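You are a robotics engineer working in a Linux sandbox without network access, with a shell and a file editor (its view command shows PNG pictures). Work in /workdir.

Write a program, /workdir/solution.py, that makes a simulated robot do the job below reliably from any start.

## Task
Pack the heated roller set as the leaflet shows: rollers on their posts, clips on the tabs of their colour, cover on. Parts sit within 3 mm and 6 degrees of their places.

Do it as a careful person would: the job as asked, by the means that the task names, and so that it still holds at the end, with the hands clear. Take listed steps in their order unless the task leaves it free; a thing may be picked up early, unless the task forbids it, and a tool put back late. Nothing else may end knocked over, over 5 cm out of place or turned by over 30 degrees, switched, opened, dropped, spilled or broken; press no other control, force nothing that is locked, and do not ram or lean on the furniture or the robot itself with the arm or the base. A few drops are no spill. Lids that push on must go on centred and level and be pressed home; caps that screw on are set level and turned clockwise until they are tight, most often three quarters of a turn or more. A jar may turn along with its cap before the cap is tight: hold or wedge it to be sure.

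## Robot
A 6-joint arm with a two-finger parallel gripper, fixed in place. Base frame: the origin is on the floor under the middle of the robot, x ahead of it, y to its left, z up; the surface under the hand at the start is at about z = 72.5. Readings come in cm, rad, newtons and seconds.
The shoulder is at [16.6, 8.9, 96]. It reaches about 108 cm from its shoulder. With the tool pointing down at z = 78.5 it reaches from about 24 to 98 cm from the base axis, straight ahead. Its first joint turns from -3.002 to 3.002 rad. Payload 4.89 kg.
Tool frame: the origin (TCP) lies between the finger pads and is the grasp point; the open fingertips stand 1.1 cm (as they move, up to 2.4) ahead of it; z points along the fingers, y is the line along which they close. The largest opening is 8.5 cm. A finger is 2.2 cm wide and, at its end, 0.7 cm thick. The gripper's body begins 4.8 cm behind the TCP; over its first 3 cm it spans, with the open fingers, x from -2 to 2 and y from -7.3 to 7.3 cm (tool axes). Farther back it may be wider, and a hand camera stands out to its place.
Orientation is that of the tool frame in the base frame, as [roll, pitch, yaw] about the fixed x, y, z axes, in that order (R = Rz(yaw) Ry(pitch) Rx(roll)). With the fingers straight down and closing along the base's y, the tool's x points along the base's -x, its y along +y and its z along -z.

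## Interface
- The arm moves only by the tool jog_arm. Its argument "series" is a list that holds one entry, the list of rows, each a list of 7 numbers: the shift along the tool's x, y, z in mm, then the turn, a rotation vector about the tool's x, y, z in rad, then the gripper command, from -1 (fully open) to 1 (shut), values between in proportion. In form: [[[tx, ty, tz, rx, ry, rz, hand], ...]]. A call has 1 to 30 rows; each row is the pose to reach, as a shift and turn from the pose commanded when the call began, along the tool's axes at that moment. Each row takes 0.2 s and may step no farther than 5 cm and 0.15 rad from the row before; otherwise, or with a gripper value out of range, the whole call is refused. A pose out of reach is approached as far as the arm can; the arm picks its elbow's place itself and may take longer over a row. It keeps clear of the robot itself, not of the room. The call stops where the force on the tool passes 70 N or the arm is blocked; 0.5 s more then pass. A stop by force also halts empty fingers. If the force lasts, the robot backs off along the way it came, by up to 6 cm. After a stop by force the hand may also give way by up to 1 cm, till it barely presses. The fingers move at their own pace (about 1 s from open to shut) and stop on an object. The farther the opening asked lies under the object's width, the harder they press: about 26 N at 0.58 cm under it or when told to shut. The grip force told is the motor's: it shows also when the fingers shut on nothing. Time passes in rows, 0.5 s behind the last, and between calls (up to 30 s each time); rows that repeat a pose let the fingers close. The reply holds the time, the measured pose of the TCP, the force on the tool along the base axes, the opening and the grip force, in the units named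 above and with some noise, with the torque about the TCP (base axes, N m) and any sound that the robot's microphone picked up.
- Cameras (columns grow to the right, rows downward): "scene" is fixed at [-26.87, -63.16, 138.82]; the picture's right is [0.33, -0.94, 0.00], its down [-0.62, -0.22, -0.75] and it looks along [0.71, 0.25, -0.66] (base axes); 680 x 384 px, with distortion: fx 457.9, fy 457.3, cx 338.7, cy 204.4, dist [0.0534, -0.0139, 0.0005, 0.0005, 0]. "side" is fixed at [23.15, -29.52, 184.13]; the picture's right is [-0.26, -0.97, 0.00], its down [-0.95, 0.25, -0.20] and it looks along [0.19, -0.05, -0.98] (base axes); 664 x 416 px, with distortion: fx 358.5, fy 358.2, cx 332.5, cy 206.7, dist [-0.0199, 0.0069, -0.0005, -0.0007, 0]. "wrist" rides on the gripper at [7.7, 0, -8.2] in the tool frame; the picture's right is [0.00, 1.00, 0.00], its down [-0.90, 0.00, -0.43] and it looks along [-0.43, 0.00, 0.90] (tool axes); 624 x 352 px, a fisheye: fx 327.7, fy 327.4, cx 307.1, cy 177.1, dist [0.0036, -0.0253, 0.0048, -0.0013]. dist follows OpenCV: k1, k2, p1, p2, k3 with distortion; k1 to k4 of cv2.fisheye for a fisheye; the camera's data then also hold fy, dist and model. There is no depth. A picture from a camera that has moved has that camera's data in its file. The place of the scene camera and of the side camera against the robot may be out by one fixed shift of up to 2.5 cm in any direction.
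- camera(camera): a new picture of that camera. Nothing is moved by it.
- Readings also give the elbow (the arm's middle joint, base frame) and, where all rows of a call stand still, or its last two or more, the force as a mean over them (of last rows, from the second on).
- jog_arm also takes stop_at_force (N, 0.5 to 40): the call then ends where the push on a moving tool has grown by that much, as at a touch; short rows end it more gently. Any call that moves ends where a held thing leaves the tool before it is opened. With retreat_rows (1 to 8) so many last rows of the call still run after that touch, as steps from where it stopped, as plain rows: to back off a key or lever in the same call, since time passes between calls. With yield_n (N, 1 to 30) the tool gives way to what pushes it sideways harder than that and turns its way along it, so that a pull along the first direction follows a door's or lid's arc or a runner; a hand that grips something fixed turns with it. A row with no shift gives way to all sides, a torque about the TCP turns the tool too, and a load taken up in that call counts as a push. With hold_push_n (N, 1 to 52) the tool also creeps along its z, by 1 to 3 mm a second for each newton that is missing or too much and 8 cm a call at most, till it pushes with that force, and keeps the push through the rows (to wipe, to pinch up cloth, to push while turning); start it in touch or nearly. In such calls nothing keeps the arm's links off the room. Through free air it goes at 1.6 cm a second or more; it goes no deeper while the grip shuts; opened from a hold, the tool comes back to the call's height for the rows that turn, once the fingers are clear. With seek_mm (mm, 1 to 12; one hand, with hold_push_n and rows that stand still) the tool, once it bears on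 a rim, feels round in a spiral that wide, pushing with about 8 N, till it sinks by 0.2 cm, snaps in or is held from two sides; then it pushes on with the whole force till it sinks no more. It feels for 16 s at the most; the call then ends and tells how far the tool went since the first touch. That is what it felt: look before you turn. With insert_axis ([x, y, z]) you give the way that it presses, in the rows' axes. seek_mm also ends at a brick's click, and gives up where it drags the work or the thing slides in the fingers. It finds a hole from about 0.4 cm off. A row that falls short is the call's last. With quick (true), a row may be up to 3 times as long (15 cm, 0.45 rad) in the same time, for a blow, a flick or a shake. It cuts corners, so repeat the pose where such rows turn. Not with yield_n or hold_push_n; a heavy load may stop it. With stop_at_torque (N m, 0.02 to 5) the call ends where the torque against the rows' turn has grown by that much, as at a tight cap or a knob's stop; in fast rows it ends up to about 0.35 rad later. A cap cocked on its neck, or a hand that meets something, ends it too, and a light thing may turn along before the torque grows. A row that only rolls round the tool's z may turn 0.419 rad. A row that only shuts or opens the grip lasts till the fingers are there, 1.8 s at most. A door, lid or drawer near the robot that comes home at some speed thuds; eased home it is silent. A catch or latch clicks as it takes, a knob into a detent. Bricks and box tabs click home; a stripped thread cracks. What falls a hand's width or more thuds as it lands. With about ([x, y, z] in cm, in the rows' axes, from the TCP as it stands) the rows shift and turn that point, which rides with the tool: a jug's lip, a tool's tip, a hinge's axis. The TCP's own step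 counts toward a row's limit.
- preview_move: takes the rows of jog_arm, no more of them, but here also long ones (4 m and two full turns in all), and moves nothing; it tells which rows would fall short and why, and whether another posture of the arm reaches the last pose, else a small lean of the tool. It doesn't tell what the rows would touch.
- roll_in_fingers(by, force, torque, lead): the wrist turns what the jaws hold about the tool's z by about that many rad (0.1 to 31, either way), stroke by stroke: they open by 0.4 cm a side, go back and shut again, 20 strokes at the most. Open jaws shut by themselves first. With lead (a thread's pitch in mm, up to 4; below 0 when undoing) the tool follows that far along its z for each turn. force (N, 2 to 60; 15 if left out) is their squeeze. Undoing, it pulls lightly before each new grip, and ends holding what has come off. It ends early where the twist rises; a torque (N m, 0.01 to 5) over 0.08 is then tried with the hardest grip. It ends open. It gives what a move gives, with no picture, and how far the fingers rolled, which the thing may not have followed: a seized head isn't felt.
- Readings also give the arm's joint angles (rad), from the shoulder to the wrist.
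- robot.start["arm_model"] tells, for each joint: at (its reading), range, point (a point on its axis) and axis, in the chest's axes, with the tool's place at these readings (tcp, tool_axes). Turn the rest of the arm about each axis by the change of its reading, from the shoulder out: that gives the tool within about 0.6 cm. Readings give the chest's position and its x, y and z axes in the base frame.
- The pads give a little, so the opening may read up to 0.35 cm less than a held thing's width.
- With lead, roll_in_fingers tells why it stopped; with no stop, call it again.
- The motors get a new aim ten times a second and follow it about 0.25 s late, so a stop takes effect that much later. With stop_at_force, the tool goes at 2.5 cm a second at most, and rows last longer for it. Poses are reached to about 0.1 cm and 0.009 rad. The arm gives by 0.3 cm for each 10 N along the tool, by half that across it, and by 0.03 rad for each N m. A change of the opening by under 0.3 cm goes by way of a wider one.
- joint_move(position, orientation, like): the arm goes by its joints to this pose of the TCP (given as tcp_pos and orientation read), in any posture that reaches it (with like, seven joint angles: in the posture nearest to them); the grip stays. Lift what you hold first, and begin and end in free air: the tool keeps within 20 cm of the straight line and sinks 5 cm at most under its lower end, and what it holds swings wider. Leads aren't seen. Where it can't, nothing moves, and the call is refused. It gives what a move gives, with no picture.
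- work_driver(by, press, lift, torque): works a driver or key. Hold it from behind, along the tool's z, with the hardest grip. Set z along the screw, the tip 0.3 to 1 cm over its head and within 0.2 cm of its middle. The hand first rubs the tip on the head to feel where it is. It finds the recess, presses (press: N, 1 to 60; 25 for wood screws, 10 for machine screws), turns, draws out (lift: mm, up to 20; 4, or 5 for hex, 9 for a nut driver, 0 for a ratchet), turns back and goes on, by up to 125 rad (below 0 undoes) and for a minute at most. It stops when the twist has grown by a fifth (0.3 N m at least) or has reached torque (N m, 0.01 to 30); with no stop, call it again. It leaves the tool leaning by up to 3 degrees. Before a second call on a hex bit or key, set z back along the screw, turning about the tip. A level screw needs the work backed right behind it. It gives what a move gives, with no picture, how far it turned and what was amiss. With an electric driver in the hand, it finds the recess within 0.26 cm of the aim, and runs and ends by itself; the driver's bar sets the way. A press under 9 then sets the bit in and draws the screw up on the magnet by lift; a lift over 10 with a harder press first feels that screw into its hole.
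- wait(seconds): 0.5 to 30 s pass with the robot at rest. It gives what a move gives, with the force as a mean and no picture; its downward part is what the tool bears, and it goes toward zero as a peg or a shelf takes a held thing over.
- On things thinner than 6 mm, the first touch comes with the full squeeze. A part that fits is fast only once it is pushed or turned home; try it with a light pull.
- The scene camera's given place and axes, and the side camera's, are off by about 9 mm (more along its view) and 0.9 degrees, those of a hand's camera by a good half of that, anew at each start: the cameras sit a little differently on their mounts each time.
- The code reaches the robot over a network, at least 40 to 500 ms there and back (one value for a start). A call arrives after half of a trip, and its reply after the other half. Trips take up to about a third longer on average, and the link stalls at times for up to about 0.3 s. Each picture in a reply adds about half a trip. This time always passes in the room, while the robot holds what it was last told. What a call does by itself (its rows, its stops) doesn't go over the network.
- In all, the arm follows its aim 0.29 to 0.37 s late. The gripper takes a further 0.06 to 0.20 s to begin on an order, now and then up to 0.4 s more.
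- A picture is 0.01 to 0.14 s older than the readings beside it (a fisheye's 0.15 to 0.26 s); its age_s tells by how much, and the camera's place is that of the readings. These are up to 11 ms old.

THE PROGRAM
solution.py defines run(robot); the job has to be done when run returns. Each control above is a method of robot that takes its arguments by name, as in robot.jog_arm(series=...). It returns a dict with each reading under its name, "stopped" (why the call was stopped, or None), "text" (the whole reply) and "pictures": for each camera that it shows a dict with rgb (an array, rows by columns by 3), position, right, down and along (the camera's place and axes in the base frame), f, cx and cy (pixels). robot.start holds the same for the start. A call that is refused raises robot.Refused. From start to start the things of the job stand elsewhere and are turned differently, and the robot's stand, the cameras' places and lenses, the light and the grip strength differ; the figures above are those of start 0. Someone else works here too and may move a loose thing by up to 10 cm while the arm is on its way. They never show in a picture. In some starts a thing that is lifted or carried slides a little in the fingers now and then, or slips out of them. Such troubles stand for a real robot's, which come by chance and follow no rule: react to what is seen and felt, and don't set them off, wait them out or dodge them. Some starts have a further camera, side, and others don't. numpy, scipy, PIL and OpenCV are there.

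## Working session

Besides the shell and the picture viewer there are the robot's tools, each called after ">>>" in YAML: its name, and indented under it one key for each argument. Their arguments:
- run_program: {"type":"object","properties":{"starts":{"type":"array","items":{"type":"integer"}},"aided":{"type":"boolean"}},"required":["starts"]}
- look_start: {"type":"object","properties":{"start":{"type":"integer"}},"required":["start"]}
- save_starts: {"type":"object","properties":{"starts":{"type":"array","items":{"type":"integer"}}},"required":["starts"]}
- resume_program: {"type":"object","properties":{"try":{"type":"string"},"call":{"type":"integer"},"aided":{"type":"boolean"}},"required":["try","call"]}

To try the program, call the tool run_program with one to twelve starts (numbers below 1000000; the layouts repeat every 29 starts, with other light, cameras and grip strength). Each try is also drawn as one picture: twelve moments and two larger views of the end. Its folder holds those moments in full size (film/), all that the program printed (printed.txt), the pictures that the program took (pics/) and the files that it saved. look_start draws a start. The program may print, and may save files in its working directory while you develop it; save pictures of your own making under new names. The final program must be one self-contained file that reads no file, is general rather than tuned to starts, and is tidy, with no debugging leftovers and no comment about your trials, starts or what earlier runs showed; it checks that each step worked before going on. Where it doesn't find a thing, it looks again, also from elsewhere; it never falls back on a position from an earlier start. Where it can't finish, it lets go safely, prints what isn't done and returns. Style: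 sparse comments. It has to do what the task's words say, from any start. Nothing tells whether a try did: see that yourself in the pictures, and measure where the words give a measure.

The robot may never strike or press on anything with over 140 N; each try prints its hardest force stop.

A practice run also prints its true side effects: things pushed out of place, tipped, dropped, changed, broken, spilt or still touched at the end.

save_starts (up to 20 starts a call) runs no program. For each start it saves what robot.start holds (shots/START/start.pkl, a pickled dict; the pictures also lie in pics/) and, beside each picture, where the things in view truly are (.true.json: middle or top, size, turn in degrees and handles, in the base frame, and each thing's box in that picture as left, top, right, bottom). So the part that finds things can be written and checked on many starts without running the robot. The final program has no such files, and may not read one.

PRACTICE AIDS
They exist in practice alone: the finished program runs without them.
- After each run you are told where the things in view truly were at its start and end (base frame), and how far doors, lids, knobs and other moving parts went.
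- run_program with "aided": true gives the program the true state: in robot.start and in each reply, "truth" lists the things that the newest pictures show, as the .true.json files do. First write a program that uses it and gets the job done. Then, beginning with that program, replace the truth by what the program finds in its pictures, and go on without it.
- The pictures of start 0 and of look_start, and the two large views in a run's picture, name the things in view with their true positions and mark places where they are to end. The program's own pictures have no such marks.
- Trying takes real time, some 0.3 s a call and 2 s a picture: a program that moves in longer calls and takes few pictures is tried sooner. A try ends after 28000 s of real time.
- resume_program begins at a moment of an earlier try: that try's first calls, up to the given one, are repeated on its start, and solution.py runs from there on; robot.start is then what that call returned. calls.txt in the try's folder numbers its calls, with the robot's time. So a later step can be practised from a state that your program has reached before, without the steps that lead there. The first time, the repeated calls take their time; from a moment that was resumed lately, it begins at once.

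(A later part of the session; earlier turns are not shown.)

```bash
cd /workdir; mkdir -p dev; cat > dev/geo.py <<'EOF'
import numpy as np, cv2, pickle, json, glob
class Cam:
    def __init__(s,p):
        s.p=np.array(p['position'],float)
        R=np.array([p['right'],p['down'],p['along']],float).T
        u,_,vt=np.linalg.svd(R); s.R=u@vt
        s.K=np.array([[p['f'],0,p['cx']],[0,p.get('fy',p['f']),p['cy']],[0,0,1.]])
        s.d=np.array(p.get('dist',[0,0,0,0]),float); s.fish=p.get('model')=='fisheye'
        s.rgb=p.get('rgb')
    def rays(s,uv):
        uv=np.asarray(uv,float).reshape(-1,1,2)
        n=(cv2.fisheye.undistortPoints(uv,s.K,s.d) if s.fish else cv2.undistortPoints(uv,s.K,s.d)).reshape(-1,2)
        r=np.c_[n,np.ones(len(n))]@s.R.T
        return r/np.linalg.norm(r,axis=1,keepdims=True)
    def at(s,uv,z):
        r=s.rays(uv); return s.p+r*((z-s.p[2])/r[:,2])[:,None]
    def px(s,P):
        Q=(np.asarray(P,float).reshape(-1,3)-s.p)@s.R
        if s.fish:
            r=np.hypot(Q[:,0],Q[:,1]); th=np.arctan2(r,Q[:,2]); t2=th*th
            k=th*(1+t2*(s.d[0]+t2*(s.d[1]+t2*(s.d[2]+t2*s.d[3]))))/np.maximum(r,1e-9)
            return np.c_[s.K[0,0]*Q[:,0]*k+s.K[0,2],s.K[1,1]*Q[:,1]*k+s.K[1,2]]
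        return cv2.projectPoints(Q,np.zeros(3),np.zeros(3),s.K,s.d)[0].reshape(-1,2)
def start(s): return pickle.load(open(f'/workdir/shots/{s}/start.pkl','rb'))
def load(f):
    p=json.load(open(f.replace('.png','.json'))); p['rgb']=cv2.imread(f)[...,::-1].copy(); return p
EOF
python3 -c "
import sys; sys.path.insert(0,'dev')
from geo import *
d=start(0); c=Cam(d['pictures']['scene'])
print('base',c.at(np.array([[684,350],[793,505],[983,447]])/2.5,75))
print('leaflet foot',c.at(np.array([[945,272],[1148,497]])/2.5,72.5))
print('table',c.at(np.array([[432,180],[910,88],[805,958]])/2.5,72.5))
print('knob',c.at(np.array([[712,175]])/2.5,81))
ims=[]
for s in range(29):
    d=start(s); c=Cam(d['pictures']['side'])
    X,Y=np.meshgrid(np.arange(-25,110,.33),np.arange(50,-110,-.33))
    uv=c.px(np.c_[X.ravel(),Y.ravel(),np.full(X.size,74)]).astype('f4').reshape(*X.shape,2)
    im=cv2.remap(c.rgb[...,::-1],uv[...,0],uv[...,1],cv2.INTER_LINEAR)
    cv2.putText(im,str(s),(5,25),0,1,(0,255,255),2)
    ims.append(im)
    t=json.load(open(f'shots/{s}/pics/000_side.true.json'))
    P=np.array([x['centre'] for x in t['things']]); print(s,P[:,2].min(),P[:,2].max(),np.round(np.hypot(P[:,0],P[:,1]).min()),np.round(np.hypot(P[:,0],P[:,1]).max()), np.sort(np.linalg.norm(P[:,None,:2]-P[None,:,:2],axis=2),axis=1)[:,1].min().round(1), set(x['tilt'] for x in t['things']))
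ims.append(ims[0]*0)
cv2.imwrite('view/a.png',np.vstack([np.hstack(ims[i*5:i*5+5]) for i in range(3)]))
cv2.imwrite('view/b.png',np.vstack([np.hstack(ims[i*5:i*5+5]) for i in range(3,6)]))
"
```

```text
base [[ 59.45816477 -15.51324307  75.        ]
 [ 40.9339548  -34.5029919   75.        ]
 [ 54.05246662 -47.75793059  75.        ]]
leaflet foot [[ 87.46391789 -34.96279631  72.5       ]
 [ 55.04193768 -62.7115795   72.5       ]]
table [[ 87.87658854  33.91680648  72.5       ]
 [138.44395634 -15.14442116  72.5       ]
 [  4.90062155 -49.32207114  72.5       ]]
knob [[85.15781626 -7.48577548 81.        ]]
0 74.2 75.5 46.0 92.0 6.0 {0}
1 74.2 75.5 53.0 92.0 6.3 {0}
2 74.2 75.5 61.0 94.0 6.6 {0}
3 74.2 75.5 50.0 95.0 6.0 {0}
4 74.2 75.5 44.0 83.0 6.7 {0}
5 74.2 75.5 45.0 85.0 6.8 {0}
6 74.2 75.5 58.0 103.0 6.1 {0}
7 74.2 75.5 45.0 84.0 7.0 {0}
8 74.2 75.5 45.0 81.0 5.0 {0}
9 74.2 75.5 55.0 95.0 4.2 {0}
10 74.2 75.5 52.0 92.0 4.7 {0}
11 74.2 75.5 48.0 88.0 5.7 {0}
12 74.2 75.5 50.0 93.0 4.5 {0}
13 74.2 75.5 40.0 79.0 4.6 {0}
14 74.2 75.5 49.0 87.0 5.9 {0}
15 74.2 75.5 39.0 82.0 6.9 {0}
16 74.2 75.5 49.0 97.0 6.0 {0}
17 74.2 75.5 46.0 83.0 6.8 {0}
18 74.2 75.5 63.0 104.0 4.9 {0}
19 74.2 75.5 40.0 99.0 6.5 {0}
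20 74.2 75.5 64.0 106.0 5.5 {0}
21 74.2 75.5 48.0 90.0 5.6 {0}
22 74.2 75.5 55.0 99.0 5.0 {0}
23 74.2 75.5 48.0 98.0 5.6 {0}
24 74.2 75.5 50.0 88.0 5.2 {0}
25 74.2 75.5 59.0 97.0 6.0 {0}
26 74.2 75.5 45.0 86.0 5.5 {0}
27 74.2 75.5 55.0 104.0 5.0 {0}
28 74.2 75.5 47.0 98.0 6.0 {0}
```

View /workdir/view/a.png

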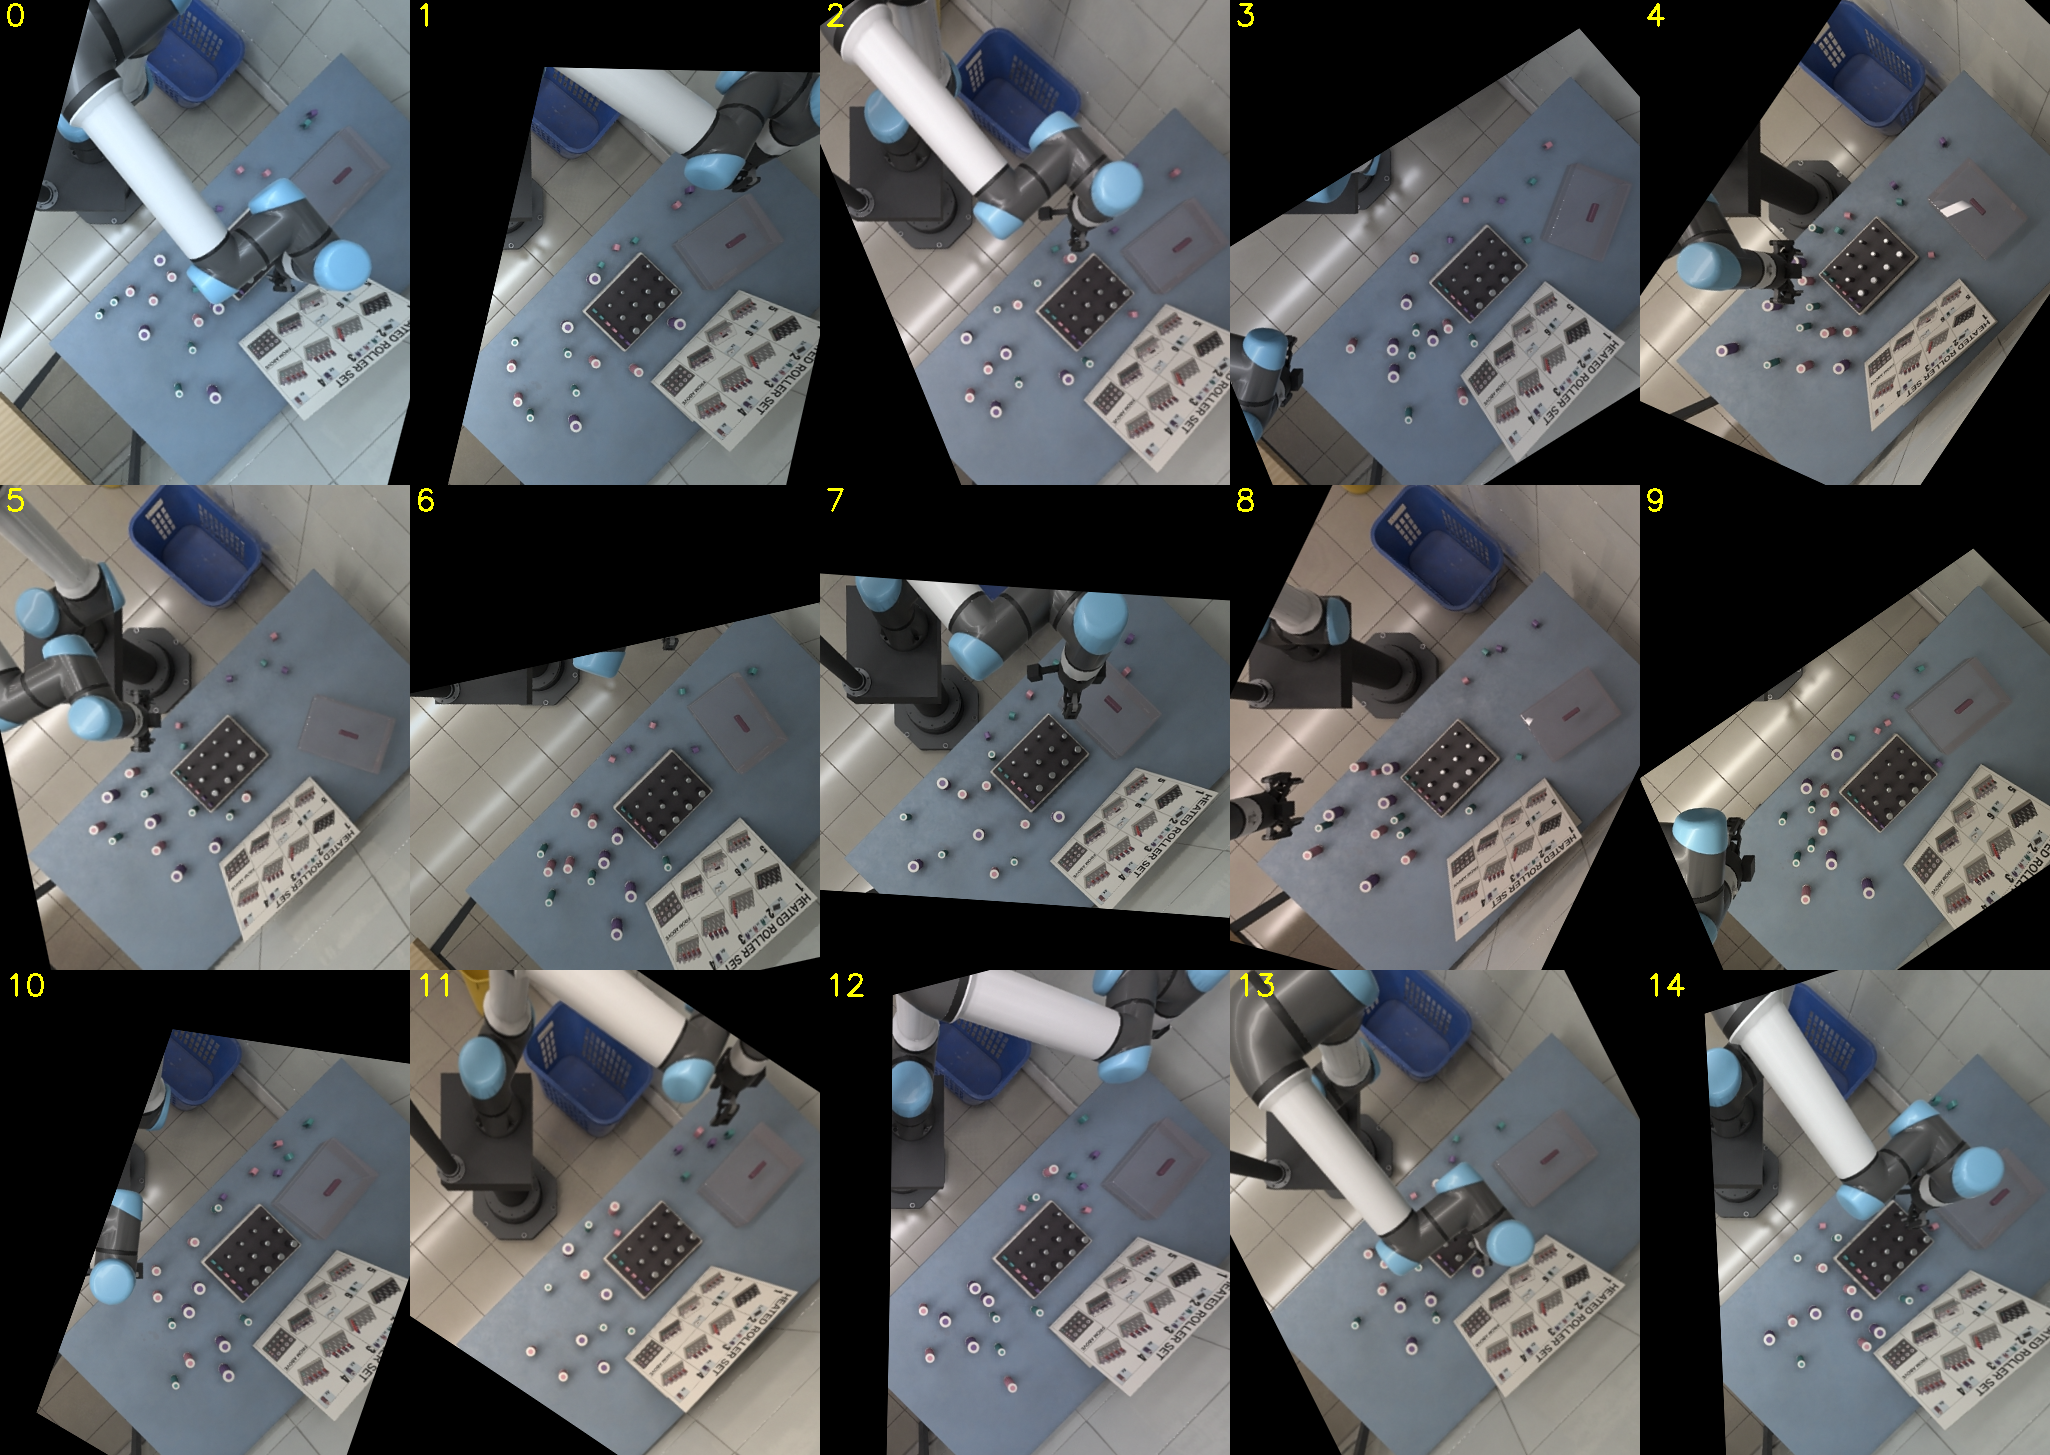

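View /workdir/view/b.png

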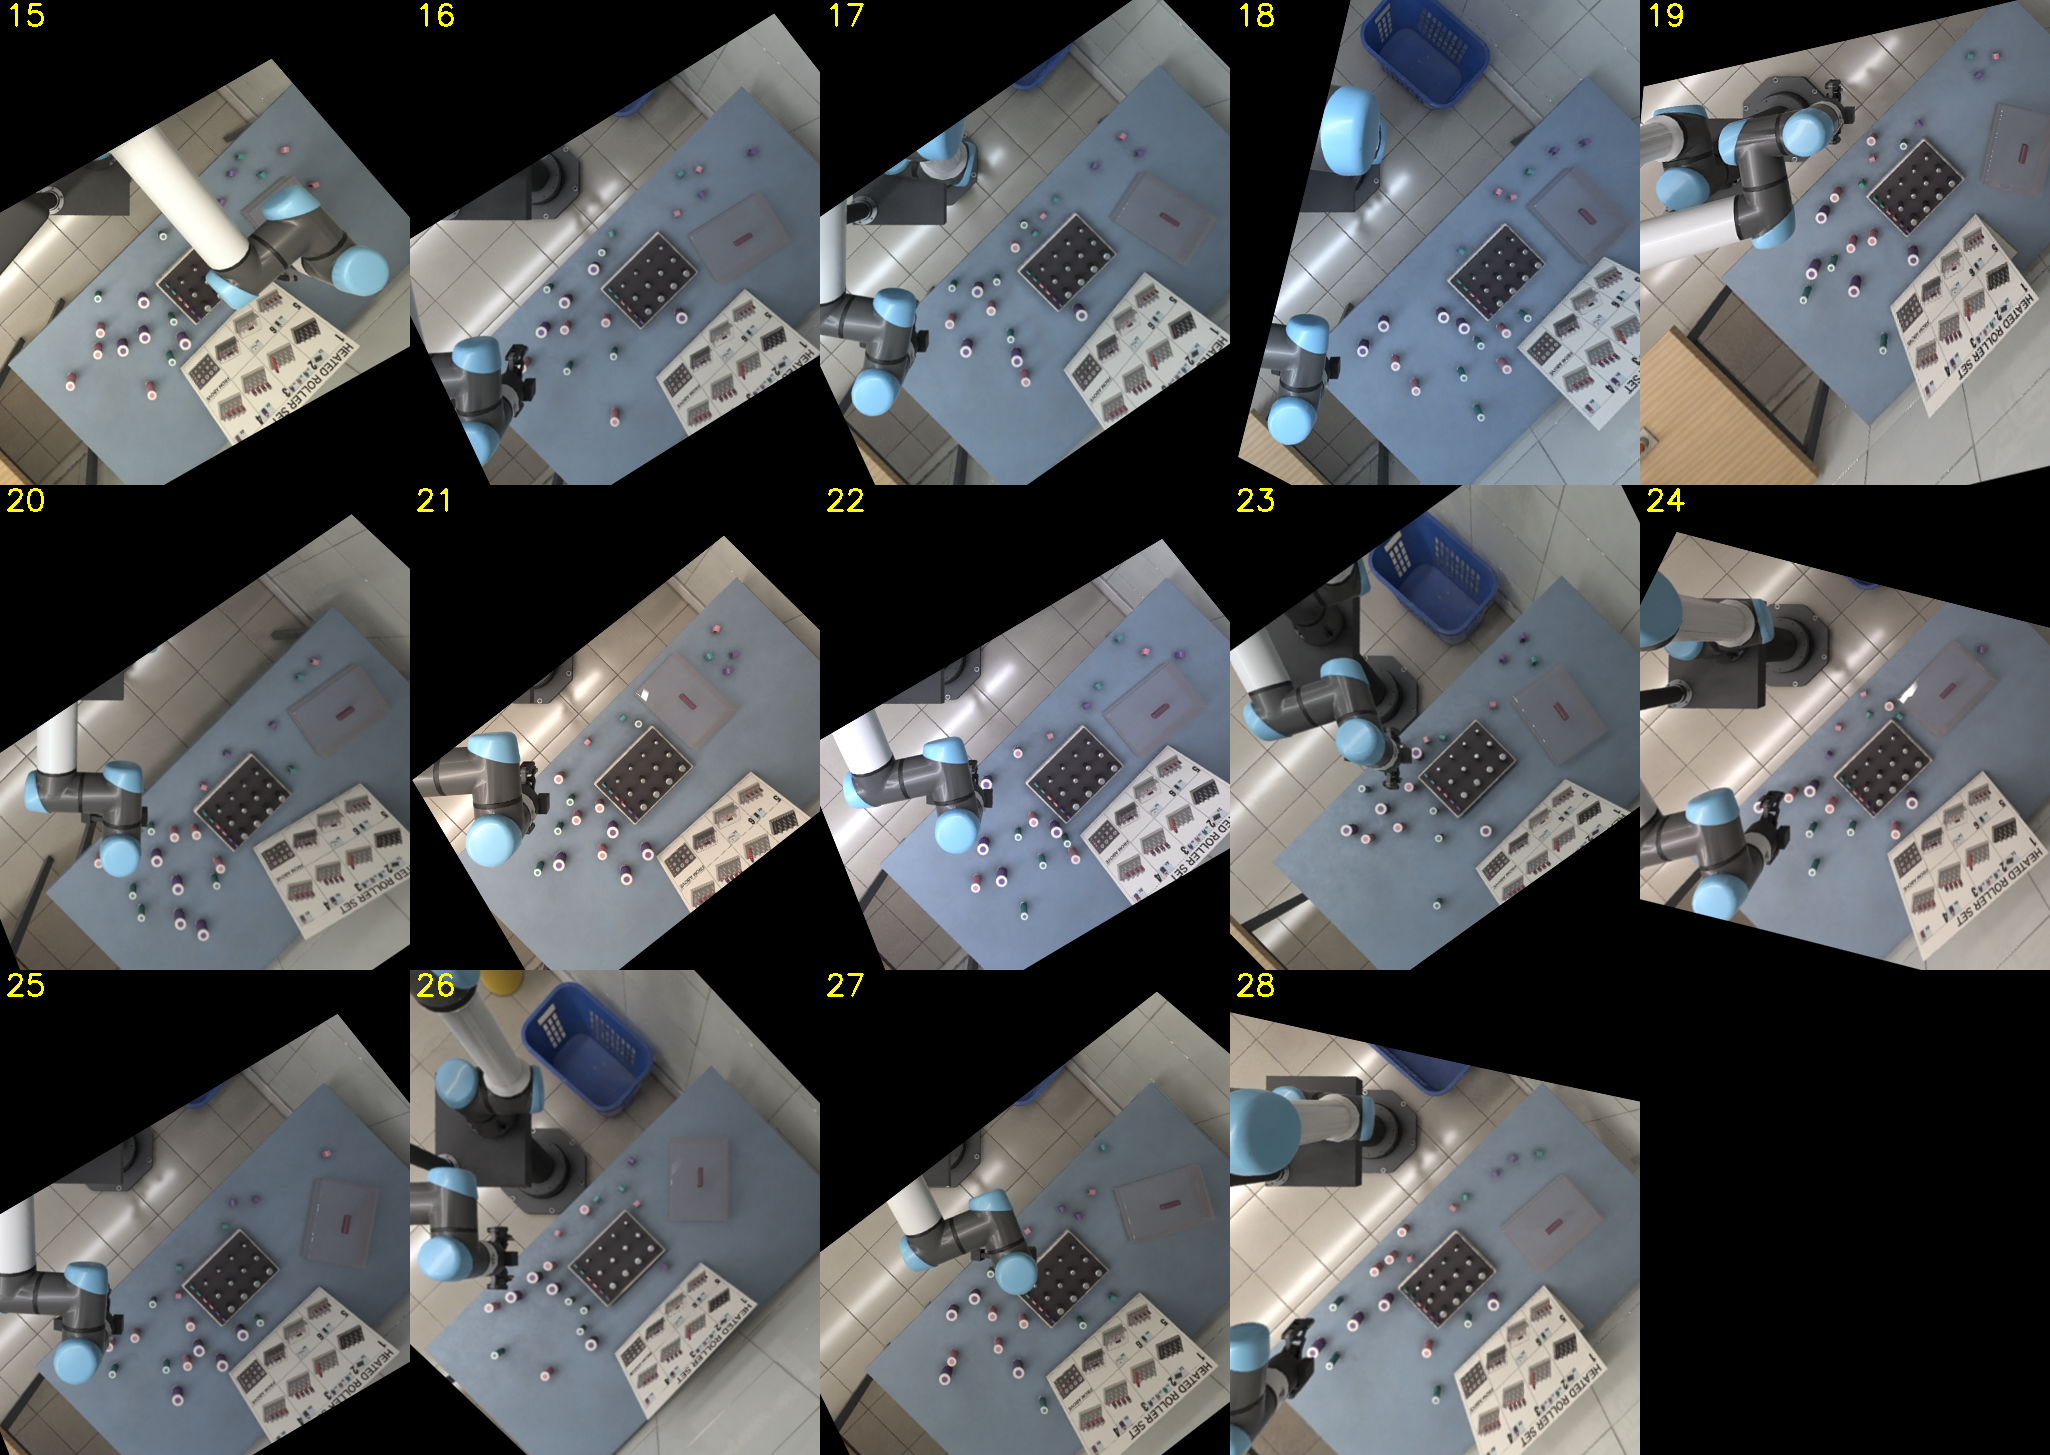

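```bash
cd /workdir; cat > dev/mv.py <<'EOF'
import numpy as np, time
from scipy.spatial.transform import Rotation as Rot
def frame(head, lean=0.0):
    """tool down; camera looks toward heading `head` (deg); lean (deg) tips the fingers toward the heading"""
    return Rot.from_euler('z',head,degrees=True).as_matrix()@Rot.from_euler('y',-lean,degrees=True).as_matrix()@np.diag([-1.,1,-1])
class Arm:
    def __init__(s,robot):
        s.r=robot; s.last=robot.start; s.hand=-1
    @property
    def p(s): return np.array(s.last['tcp_pos'],float)
    @property
    def R(s): return Rot.from_euler('xyz',s.last['orientation']).as_matrix()
    def go(s,p=None,R=None,hand=None,step=4.0,hold=1,**kw):
        p=s.p if p is None else np.array(p,float); R=s.R if R is None else R
        if hand is not None: s.hand=hand
        d=s.R.T@(p-s.p)*10; w=Rot.from_matrix(s.R.T@R).as_rotvec()
        n=int(max(1,np.ceil(np.linalg.norm(d)/10/step),np.ceil(np.linalg.norm(w)/.14)))
        if n+hold>30:
            s.go((s.p+p)/2,s.R@Rot.from_rotvec(w/2).as_matrix(),step=step,hold=0,**kw)
            return s.go(p,R,step=step,hold=hold,**kw)
        rows=[[*(d*i/n),*(w*i/n),s.hand] for i in range(1,n+1)]
        rows+=[rows[-1]]*hold
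        t=time.time()
        s.last=s.r.jog_arm(series=[[[float(x) for x in r] for r in rows]],**kw)
        print('go',p.round(2),'->',s.p,s.last['stopped'],list(s.last.get('pictures',{})),'t',s.last['time_s'],'real %.1f'%(time.time()-t),'F',s.last['contact_force'],'w',s.last['gripper_width'])
        return s.last
EOF
cat > solution.py <<'EOF'
import sys, os, time
sys.path.insert(0,'/workdir/dev')
from mv import *
def run(robot):
    print(os.getcwd(), dir(robot))
    print(robot.start.get('truth'))
    a=Arm(robot)
    def look():
        t=time.time(); r=robot.camera(camera='wrist'); print('cam',time.time()-t, list(r), r['text'])
        return r
    H=-50
    r=a.go([55,-33,105],frame(H)); print(r['text']); print(list(r))
    look()
    u=np.array([np.cos(np.radians(H)),np.sin(np.radians(H)),0]); v=np.array([-u[1],u[0],0])
    c=np.array([71.3,-48.8,0])
    a.go(c-6*u+[0,0,103],frame(H,25)); look()
    a.go(c-3*u+9*v+[0,0,99],frame(H,25)); look()
    a.go(c-3*u-9*v+[0,0,99],frame(H,25)); look()
    a.go(c-7*u-11*v+[0,0,90],frame(H,25)); look()
    a.go(c-7*u+9*v+[0,0,90],frame(H,25)); look()
    a.go([56,-31,92],frame(H,-15)); r=look()
    print(r.get('truth'))
    a.go([50,-38,86],frame(H+90,0)); look()
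    a.go([46.4,-20.7,86],frame(H,0)); look()
    a.go([46.4,-20.7,79],frame(H,0)); look()
    a.go([46.4,-20.7,95],frame(H,0))
    a.go([80,-8,98],frame(0,0)); look()
    a.go([82,-8,88],frame(0,0)); look()
    print(robot.preview_move(series=[[[-300,0,0,0,0,0,-1]]]))
EOF
```

```text
(no output)
```

>>> run_program:
  starts: [0]
  aided: true

```text
start 0: the program ran to its end; ended at 37 s after 26 calls; force stops 0; side effects: none; picture: runs/003_start0/film.png
truly, at the start (base frame, cm): large roller middle [22.4, -60.5, 75.5], turned -60.0 degrees; large roller middle [45.6, -52.3, 75.5], turned 178.0 degrees; large roller middle [44.7, -80.3, 75.5], turned -26.0 degrees; large roller middle [27.3, -37.2, 75.5], turned 54.0 degrees; medium roller middle [18.0, -47.2, 75.5], turned -87.0 degrees; medium roller middle [39.5, -56.5, 75.5], turned -168.0 degrees; medium roller middle [31.0, -42.5, 75.5], turned -32.0 degrees; medium roller middle [25.3, -50.0, 75.5], turned 78.0 degrees; small roller middle [37.6, -65.3, 75.5], turned -168.0 degrees; small roller middle [33.4, -79.0, 75.5], turned 20.0 degrees; small roller middle [8.2, -54.6, 75.5], turned -2.0 degrees; small roller middle [12.9, -50.4, 75.5], turned -150.0 degrees; roller clip middle [46.4, -20.7, 74.2], turned 81.0 degrees; roller clip middle [76.4, 10.0, 74.2], turned 106.0 degrees; roller clip middle [53.2, -8.2, 74.2], turned -139.0 degrees; roller clip middle [61.8, -9.1, 74.2], turned 42.0 degrees
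truly, at the end (base frame, cm): large roller middle [22.4, -60.5, 75.5], turned -60.0 degrees; large roller middle [45.6, -52.3, 75.5], turned 178.0 degrees; large roller middle [44.7, -80.3, 75.5], turned -26.0 degrees; large roller middle [27.3, -37.2, 75.5], turned 54.0 degrees; medium roller middle [18.0, -47.2, 75.5], turned -87.0 degrees; medium roller middle [39.5, -56.5, 75.5], turned -168.0 degrees; medium roller middle [31.0, -42.5, 75.5], turned -32.0 degrees; medium roller middle [25.3, -50.0, 75.5], turned 78.0 degrees; small roller middle [37.6, -65.3, 75.5], turned -168.0 degrees; small roller middle [33.4, -79.0, 75.5], turned 20.0 degrees; small roller middle [8.2, -54.6, 75.5], turned -2.0 degrees; small roller middle [12.9, -50.4, 75.5], turned -150.0 degrees; roller clip middle [46.4, -20.7, 74.2], turned 81.0 degrees; roller clip middle [76.4, 10.0, 74.2], turned 106.0 degrees; roller clip middle [53.2, -8.2, 74.2], turned -139.0 degrees; roller clip middle [61.8, -9.1, 74.2], turned 42.0 degrees
 'would fall short: row 1 (row 1: joint 3 at its end (1 is at the shoulder); short by 15.2 cm and 0.0 rad; no clear posture reaches the last pose from here)', 'would fall short': 'row 1 (row 1: joint 3 at its end (1 is at the shoulder); short by 15.2 cm and 0.0 rad; no clear posture reaches the last pose from here)', 'truth': [{'name': 'large roller', 'centre': [22.4, -60.5, 75.5], 'size': [3.6, 3.6, 6.0], 'yaw': -60.0, 'tilt': 0, 'foot_top_z': [72.5, 78.5]}, {'name': 'large roller', 'centre': [45.6, -52.3, 75.5], 'size': [3.6, 3.6, 6.0], 'yaw': 178.0, 'tilt': 0, 'foot_top_z': [72.5, 78.5]}, {'name': 'large roller', 'centre': [44.7, -80.3, 75.5], 'size': [3.6, 3.6, 6.0], 'yaw': -26.0, 'tilt': 0, 'foot_top_z': [72.5, 78.5]}, {'name': 'large roller', 'centre':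 [27.3, -37.2, 75.5], 'size': [3.6, 3.6, 6.0], 'yaw': 54.0, 'tilt': 0, 'foot_top_z': [72.5, 78.5]}, {'name': 'medium roller', 'centre': [18.0, -47.2, 75.5], 'size': [2.9, 2.9, 6.0], 'yaw': -87.0, 'tilt': 0, 'foot_top_z': [72.5, 78.5]}, {'name': 'medium roller', 'centre': [39.5, -56.5, 75.5], 'size': [2.9, 2.9, 6.0], 'yaw': -168.0, 'tilt': 0, 'foot_top_z': [72.5, 78.5]}, {'name': 'medium roller', 'centre': [31.0, -42.5, 75.5], 'size': [2.9, 2.9, 6.0], 'yaw': -32.0, 'tilt': 0, 'foot_top_z': [72.5, 78.5]}, {'name': 'medium roller', 'centre': [25.3, -50.0, 75.5], 'size': [2.9, 2.9, 6.0], 'yaw': 78.0, 'tilt': 0, 'foot_top_z': [72.5, 78.5]}, {'name': 'small roller', 'centre': [37.6, -65.3, 75.5], 'size': [2.3, 2.3, 6.0], 'yaw': -168.0, 'tilt': 0, 'foot_top_z': [72.5, 78.5]}, {'name': 'small roller', 'centre': [33.4, -79.0, 75.5], 'size': [2.3, 2.3, 6.0], 'yaw': 20.0, 'tilt': 0, 'foot_top_z': [72.5, 78.5]}, {'name': 'small roller', 'centre': [8.2, -54.6, 75.5], 'size': [2.3, 2.3, 6.0], 'yaw': -2.0, 'tilt': 0, 'foot_top_z': [72.5, 78.5]}, {'name': 'small roller', 'centre': [12.9, -50.4, 75.5], 'size': [2.3, 2.3, 6.0], 'yaw': -150.0, 'tilt': 0, 'foot_top_z': [72.5, 78.5]}, {'name': 'roller clip', 'centre': [46.4, -20.7, 74.2], 'size': [1.8, 1.8, 3.4], 'yaw': 81.0, 'tilt': 0, 'foot_top_z': [72.5, 75.9]}, {'name': 'roller clip', 'centre': [76.4, 10.0, 74.2], 'size': [1.8, 1.8, 3.4], 'yaw': 106.0, 'tilt': 0, 'foot_top_z': [72.5, 75.9]}, {'name': 'roller clip', 'centre': [53.2, -8.2, 74.2], 'size': [1.8, 1.8, 3.4], 'yaw': -139.0, 'tilt': 0, 'foot_top_z': [72.5, 75.9]}, {'name': 'roller clip', 'centre': [61.8, -9.1, 74.2], 'size': [1.8, 1.8, 3.4], 'yaw': 42.0, 'tilt': 0, 'foot_top_z': [72.5, 75.9]}], 'pictures': {}}
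```

```bash
cd /workdir; ls -R runs/003_start0 | head -100; cut -c1-420 runs/003_start0/printed.txt; cat runs/003_start0/calls.txt | cut -c1-200
```

```text
runs/003_start0:
calls.txt
film
film.png
pics
printed.txt
solution.py

runs/003_start0/film:
00_0s.png
01_6s.png
02_6s.png
03_12s.png
04_12s.png
05_18s.png
06_18s.png
07_26s.png
08_26s.png
09_34s.png
10_34s.png
11_37s.png

runs/003_start0/pics:
000_scene.json
000_scene.png
000_side.json
000_side.png
000_wrist.json
000_wrist.png
002_wrist.json
002_wrist.png
004_wrist.json
004_wrist.png
007_wrist.json
007_wrist.png
009_wrist.json
009_wrist.png
012_wrist.json
012_wrist.png
014_wrist.json
014_wrist.png
017_wrist.json
017_wrist.png
019_wrist.json
019_wrist.png
022_wrist.json
022_wrist.png
024_wrist.json
024_wrist.png
028_wrist.json
028_wrist.png
030_wrist.json
030_wrist.png
/workdir/runs/003_start0 ['Refused', '__class__', '__delattr__', '__dict__', '__dir__', '__doc__', '__eq__', '__firstlineno__', '__format__', '__ge__', '__getattr__', '__getattribute__', '__getstate__', '__gt__', '__hash__', '__init__', '__init_subclass__', '__le__', '__lt__', '__module__', '__ne__', '__new__', '__reduce__', '__reduce_ex__', '__repr__', '__setattr__', '__sizeof__', '__static_attributes__', '__str__',
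[{'name': 'large roller', 'centre': [22.4, -60.5, 75.5], 'size': [3.6, 3.6, 6.0], 'yaw': -60.0, 'tilt': 0, 'foot_top_z': [72.5, 78.5]}, {'name': 'large roller', 'centre': [45.6, -52.3, 75.5], 'size': [3.6, 3.6, 6.0], 'yaw': 178.0, 'tilt': 0, 'foot_top_z': [72.5, 78.5]}, {'name': 'large roller', 'centre': [44.7, -80.3, 75.5], 'size': [3.6, 3.6, 6.0], 'yaw': -26.0, 'tilt': 0, 'foot_top_z': [72.5, 78.5]}, {'name': 'larg
go [ 55. -33. 105.] -> [ 54.98 -32.97 105.04] None [] t 2.4 real 1.5 F [0.3, 1.1, 0.4] w 8.52
time_s: 2.4
tcp_pos: [54.98, -32.97, 105.04]
orientation: [-3.138, -0.002, 2.271]
contact_force: [0.3, 1.1, 0.4]
moment: [0.01, -0.02, -0.01]
gripper_width: 8.52
grasp_force: 0.1
joint angles: [-0.82, 0.218, 0.0, 1.564, 1.78, 1.574, 0.051]
elbow: [12.9, -6.42, 137.57]
joints allow a turn about the tool's z of: [2.967, -2.967]
chest position: [0.0, 0.0, 95.99]
chest axes: [[1.0, 0.0, 0.0], [0.0, 1.0, 0.0], [0.0, 0.0, 1.0]]
['stopped', 'text', 'time_s', 'tcp_pos', 'orientation', 'contact_force', 'moment', 'gripper_width', 'grasp_force', 'joint angles', 'elbow', "joints allow a turn about the tool's z of", 'chest position', 'chest axes', 'truth', 'pictures']
cam 1.905543565750122 ['stopped', 'text', 'taken', 'truth', 'pictures'] taken
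go [ 67.44 -44.2  103.  ] -> [ 67.43 -44.31 103.  ] None [] t 5.0 real 1.4 F [0.0, -0.2, 0.2] w 8.52
cam 1.7551469802856445 ['stopped', 'text', 'taken', 'truth', 'pictures'] taken
go [ 76.27 -40.72  99.  ] -> [ 76.3  -40.67  98.94] None [] t 7.2 real 1.5 F [0.0, 0.3, -0.3] w 8.52
cam 1.688154697418213 ['stopped', 'text', 'taken', 'truth', 'pictures'] taken
go [ 62.48 -52.29  99.  ] -> [ 62.49 -52.33  99.04] None [] t 9.8 real 1.4 F [-0.1, -0.1, 0.0] w 8.52
cam 1.6604819297790527 ['stopped', 'text', 'taken', 'truth', 'pictures'] taken
go [ 58.37 -50.51  90.  ] -> [ 58.38 -50.48  90.08] None [] t 12.0 real 1.2 F [-1.2, -0.6, 0.2] w 8.52
cam 2.0788776874542236 ['stopped', 'text', 'taken', 'truth', 'pictures'] taken
go [ 73.69 -37.65  90.  ] -> [ 73.69 -37.56  90.01] None [] t 14.9 real 1.5 F [-0.1, 0.7, -0.1] w 8.52
cam 1.6196792125701904 ['stopped', 'text', 'taken', 'truth', 'pictures'] taken
go [ 56. -31.  92.] -> [ 55.99 -31.12  91.93] None [] t 17.5 real 1.5 F [-0.5, 0.3, 0.3] w 8.52
cam 2.2795073986053467 ['stopped', 'text', 'taken', 'truth', 'pictures'] taken
[{'name': 'large roller', 'centre': [22.4, -60.5, 75.5], 'size': [3.6, 3.6, 6.0], 'yaw': -60.0, 'tilt': 0, 'foot_top_z': [72.5, 78.5]}, {'name': 'large roller', 'centre': [45.6, -52.3, 75.5], 'size': [3.6, 3.6, 6.0], 'yaw': 178.0, 'tilt': 0, 'foot_top_z': [72.5, 78.5]}, {'name': 'large roller', 'centre': [44.7, -80.3, 75.5], 'size': [3.6, 3.6, 6.0], 'yaw': -26.0, 'tilt': 0, 'foot_top_z': [72.5, 78.5]}, {'name': 'larg
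go [ 50. -38.  86.] -> [ 49.97 -37.97  85.99] None [] t 21.5 real 2.3 F [0.9, 0.5, 0.3] w 8.52
cam 1.6352577209472656 ['stopped', 'text', 'taken', 'truth', 'pictures'] taken
go [ 46.4 -20.7  86. ] -> [ 46.29 -20.68  85.94] None [] t 25.5 real 2.1 F [-0.1, 0.1, -0.8] w 8.52
cam 2.2167654037475586 ['stopped', 'text', 'taken', 'truth', 'pictures'] taken
go [ 46.4 -20.7  79. ] -> [ 46.45 -20.73  78.98] None [] t 27.6 real 1.1 F [-0.3, 0.0, 0.3] w 8.52
cam 1.7206153869628906 ['stopped', 'text', 'taken', 'truth', 'pictures'] taken
go [ 46.4 -20.7  95. ] -> [ 46.34 -20.62  95.01] None [] t 30.2 real 1.4 F [-0.1, 0.1, -0.6] w 8.52
go [80. -8. 98.] -> [80.02 -7.92 98.  ] None [] t 33.4 real 2.0 F [0.7, 0.3, -0.9] w 8.52
cam 2.2964208126068115 ['stopped', 'text', 'taken', 'truth', 'pictures'] taken
go [82. -8. 88.] -> [82.14 -8.16 88.  ] None [] t 35.6 real 1.2 F [0.1, 0.0, -0.1] w 8.52
cam 1.773118495941162 ['stopped', 'text', 'taken', 'truth', 'pictures'] taken
{'stopped': None, 'text': 'would fall short: row 1 (row 1: joint 3 at its end (1 is at the shoulder); short by 15.2 cm and 0.0 rad; no clear posture reaches the last pose from here)', 'would fall short': 'row 1 (row 1: joint 3 at its end (1 is at the shoulder); short by 15.2 cm and 0.0 rad; no clear posture reaches the last pose from here)', 'truth': [{'name': 'large roller', 'centre': [22.4, -60.5, 75.5], 'size': [3
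1 2.4 s jog_arm
2 2.7 s camera
3 5.0 s jog_arm
4 5.3 s camera
5 7.2 s jog_arm
6 7.5 s camera
7 9.8 s jog_arm
8 10.1 s camera
9 12.0 s jog_arm
10 12.3 s camera
11 14.9 s jog_arm
12 15.2 s camera
13 17.5 s jog_arm
14 17.8 s camera
15 21.5 s jog_arm
16 21.8 s camera
17 25.5 s jog_arm
18 25.9 s camera
19 27.6 s jog_arm
20 27.9 s camera
21 30.2 s jog_arm
22 33.4 s jog_arm
23 33.7 s camera
24 35.6 s jog_arm
25 36.0 s camera
26 36.4 s preview_move
```

```bash
cd /workdir; cat > dev/mont.py <<'EOF'
import sys,cv2,numpy as np,os
def mont(files,out,cols=3,scale=1.0):
    ims=[]
    for f in files:
        im=cv2.imread(f) if isinstance(f,str) else f
        im=cv2.resize(im,None,fx=scale,fy=scale,interpolation=cv2.INTER_CUBIC if scale>=1 else cv2.INTER_AREA)
        if isinstance(f,str): cv2.putText(im,os.path.basename(f)[:-4],(4,16),0,.55,(0,255,255),2)
        ims.append(im)
    h=max(i.shape[0] for i in ims); w=max(i.shape[1] for i in ims)
    ims=[cv2.copyMakeBorder(i,0,h-i.shape[0],0,w-i.shape[1],0) for i in ims]
    while len(ims)%cols: ims.append(ims[0]*0)
    cv2.imwrite(out,np.vstack([np.hstack(ims[i:i+cols]) for i in range(0,len(ims),cols)]))
if __name__=='__main__':
    mont(sys.argv[4:],sys.argv[1],int(sys.argv[2]),float(sys.argv[3]))
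EOF
P=runs/003_start0/pics
python3 - <<'EOF'
import sys; sys.path.insert(0,'/workdir/dev')
from mont import *
P='/workdir/runs/003_start0/pics/'
mont([cv2.imread(P+f'{i:03d}_wrist.png')[::-1,::-1].copy() for i in (7,9,14,12)],'/workdir/view/a.png',2,1.6)
mont([P+f'{i:03d}_wrist.png' for i in (17,19,22,24,28,30)],'/workdir/view/b.png',2,1.6)
EOF
```

```text
(no output)
```

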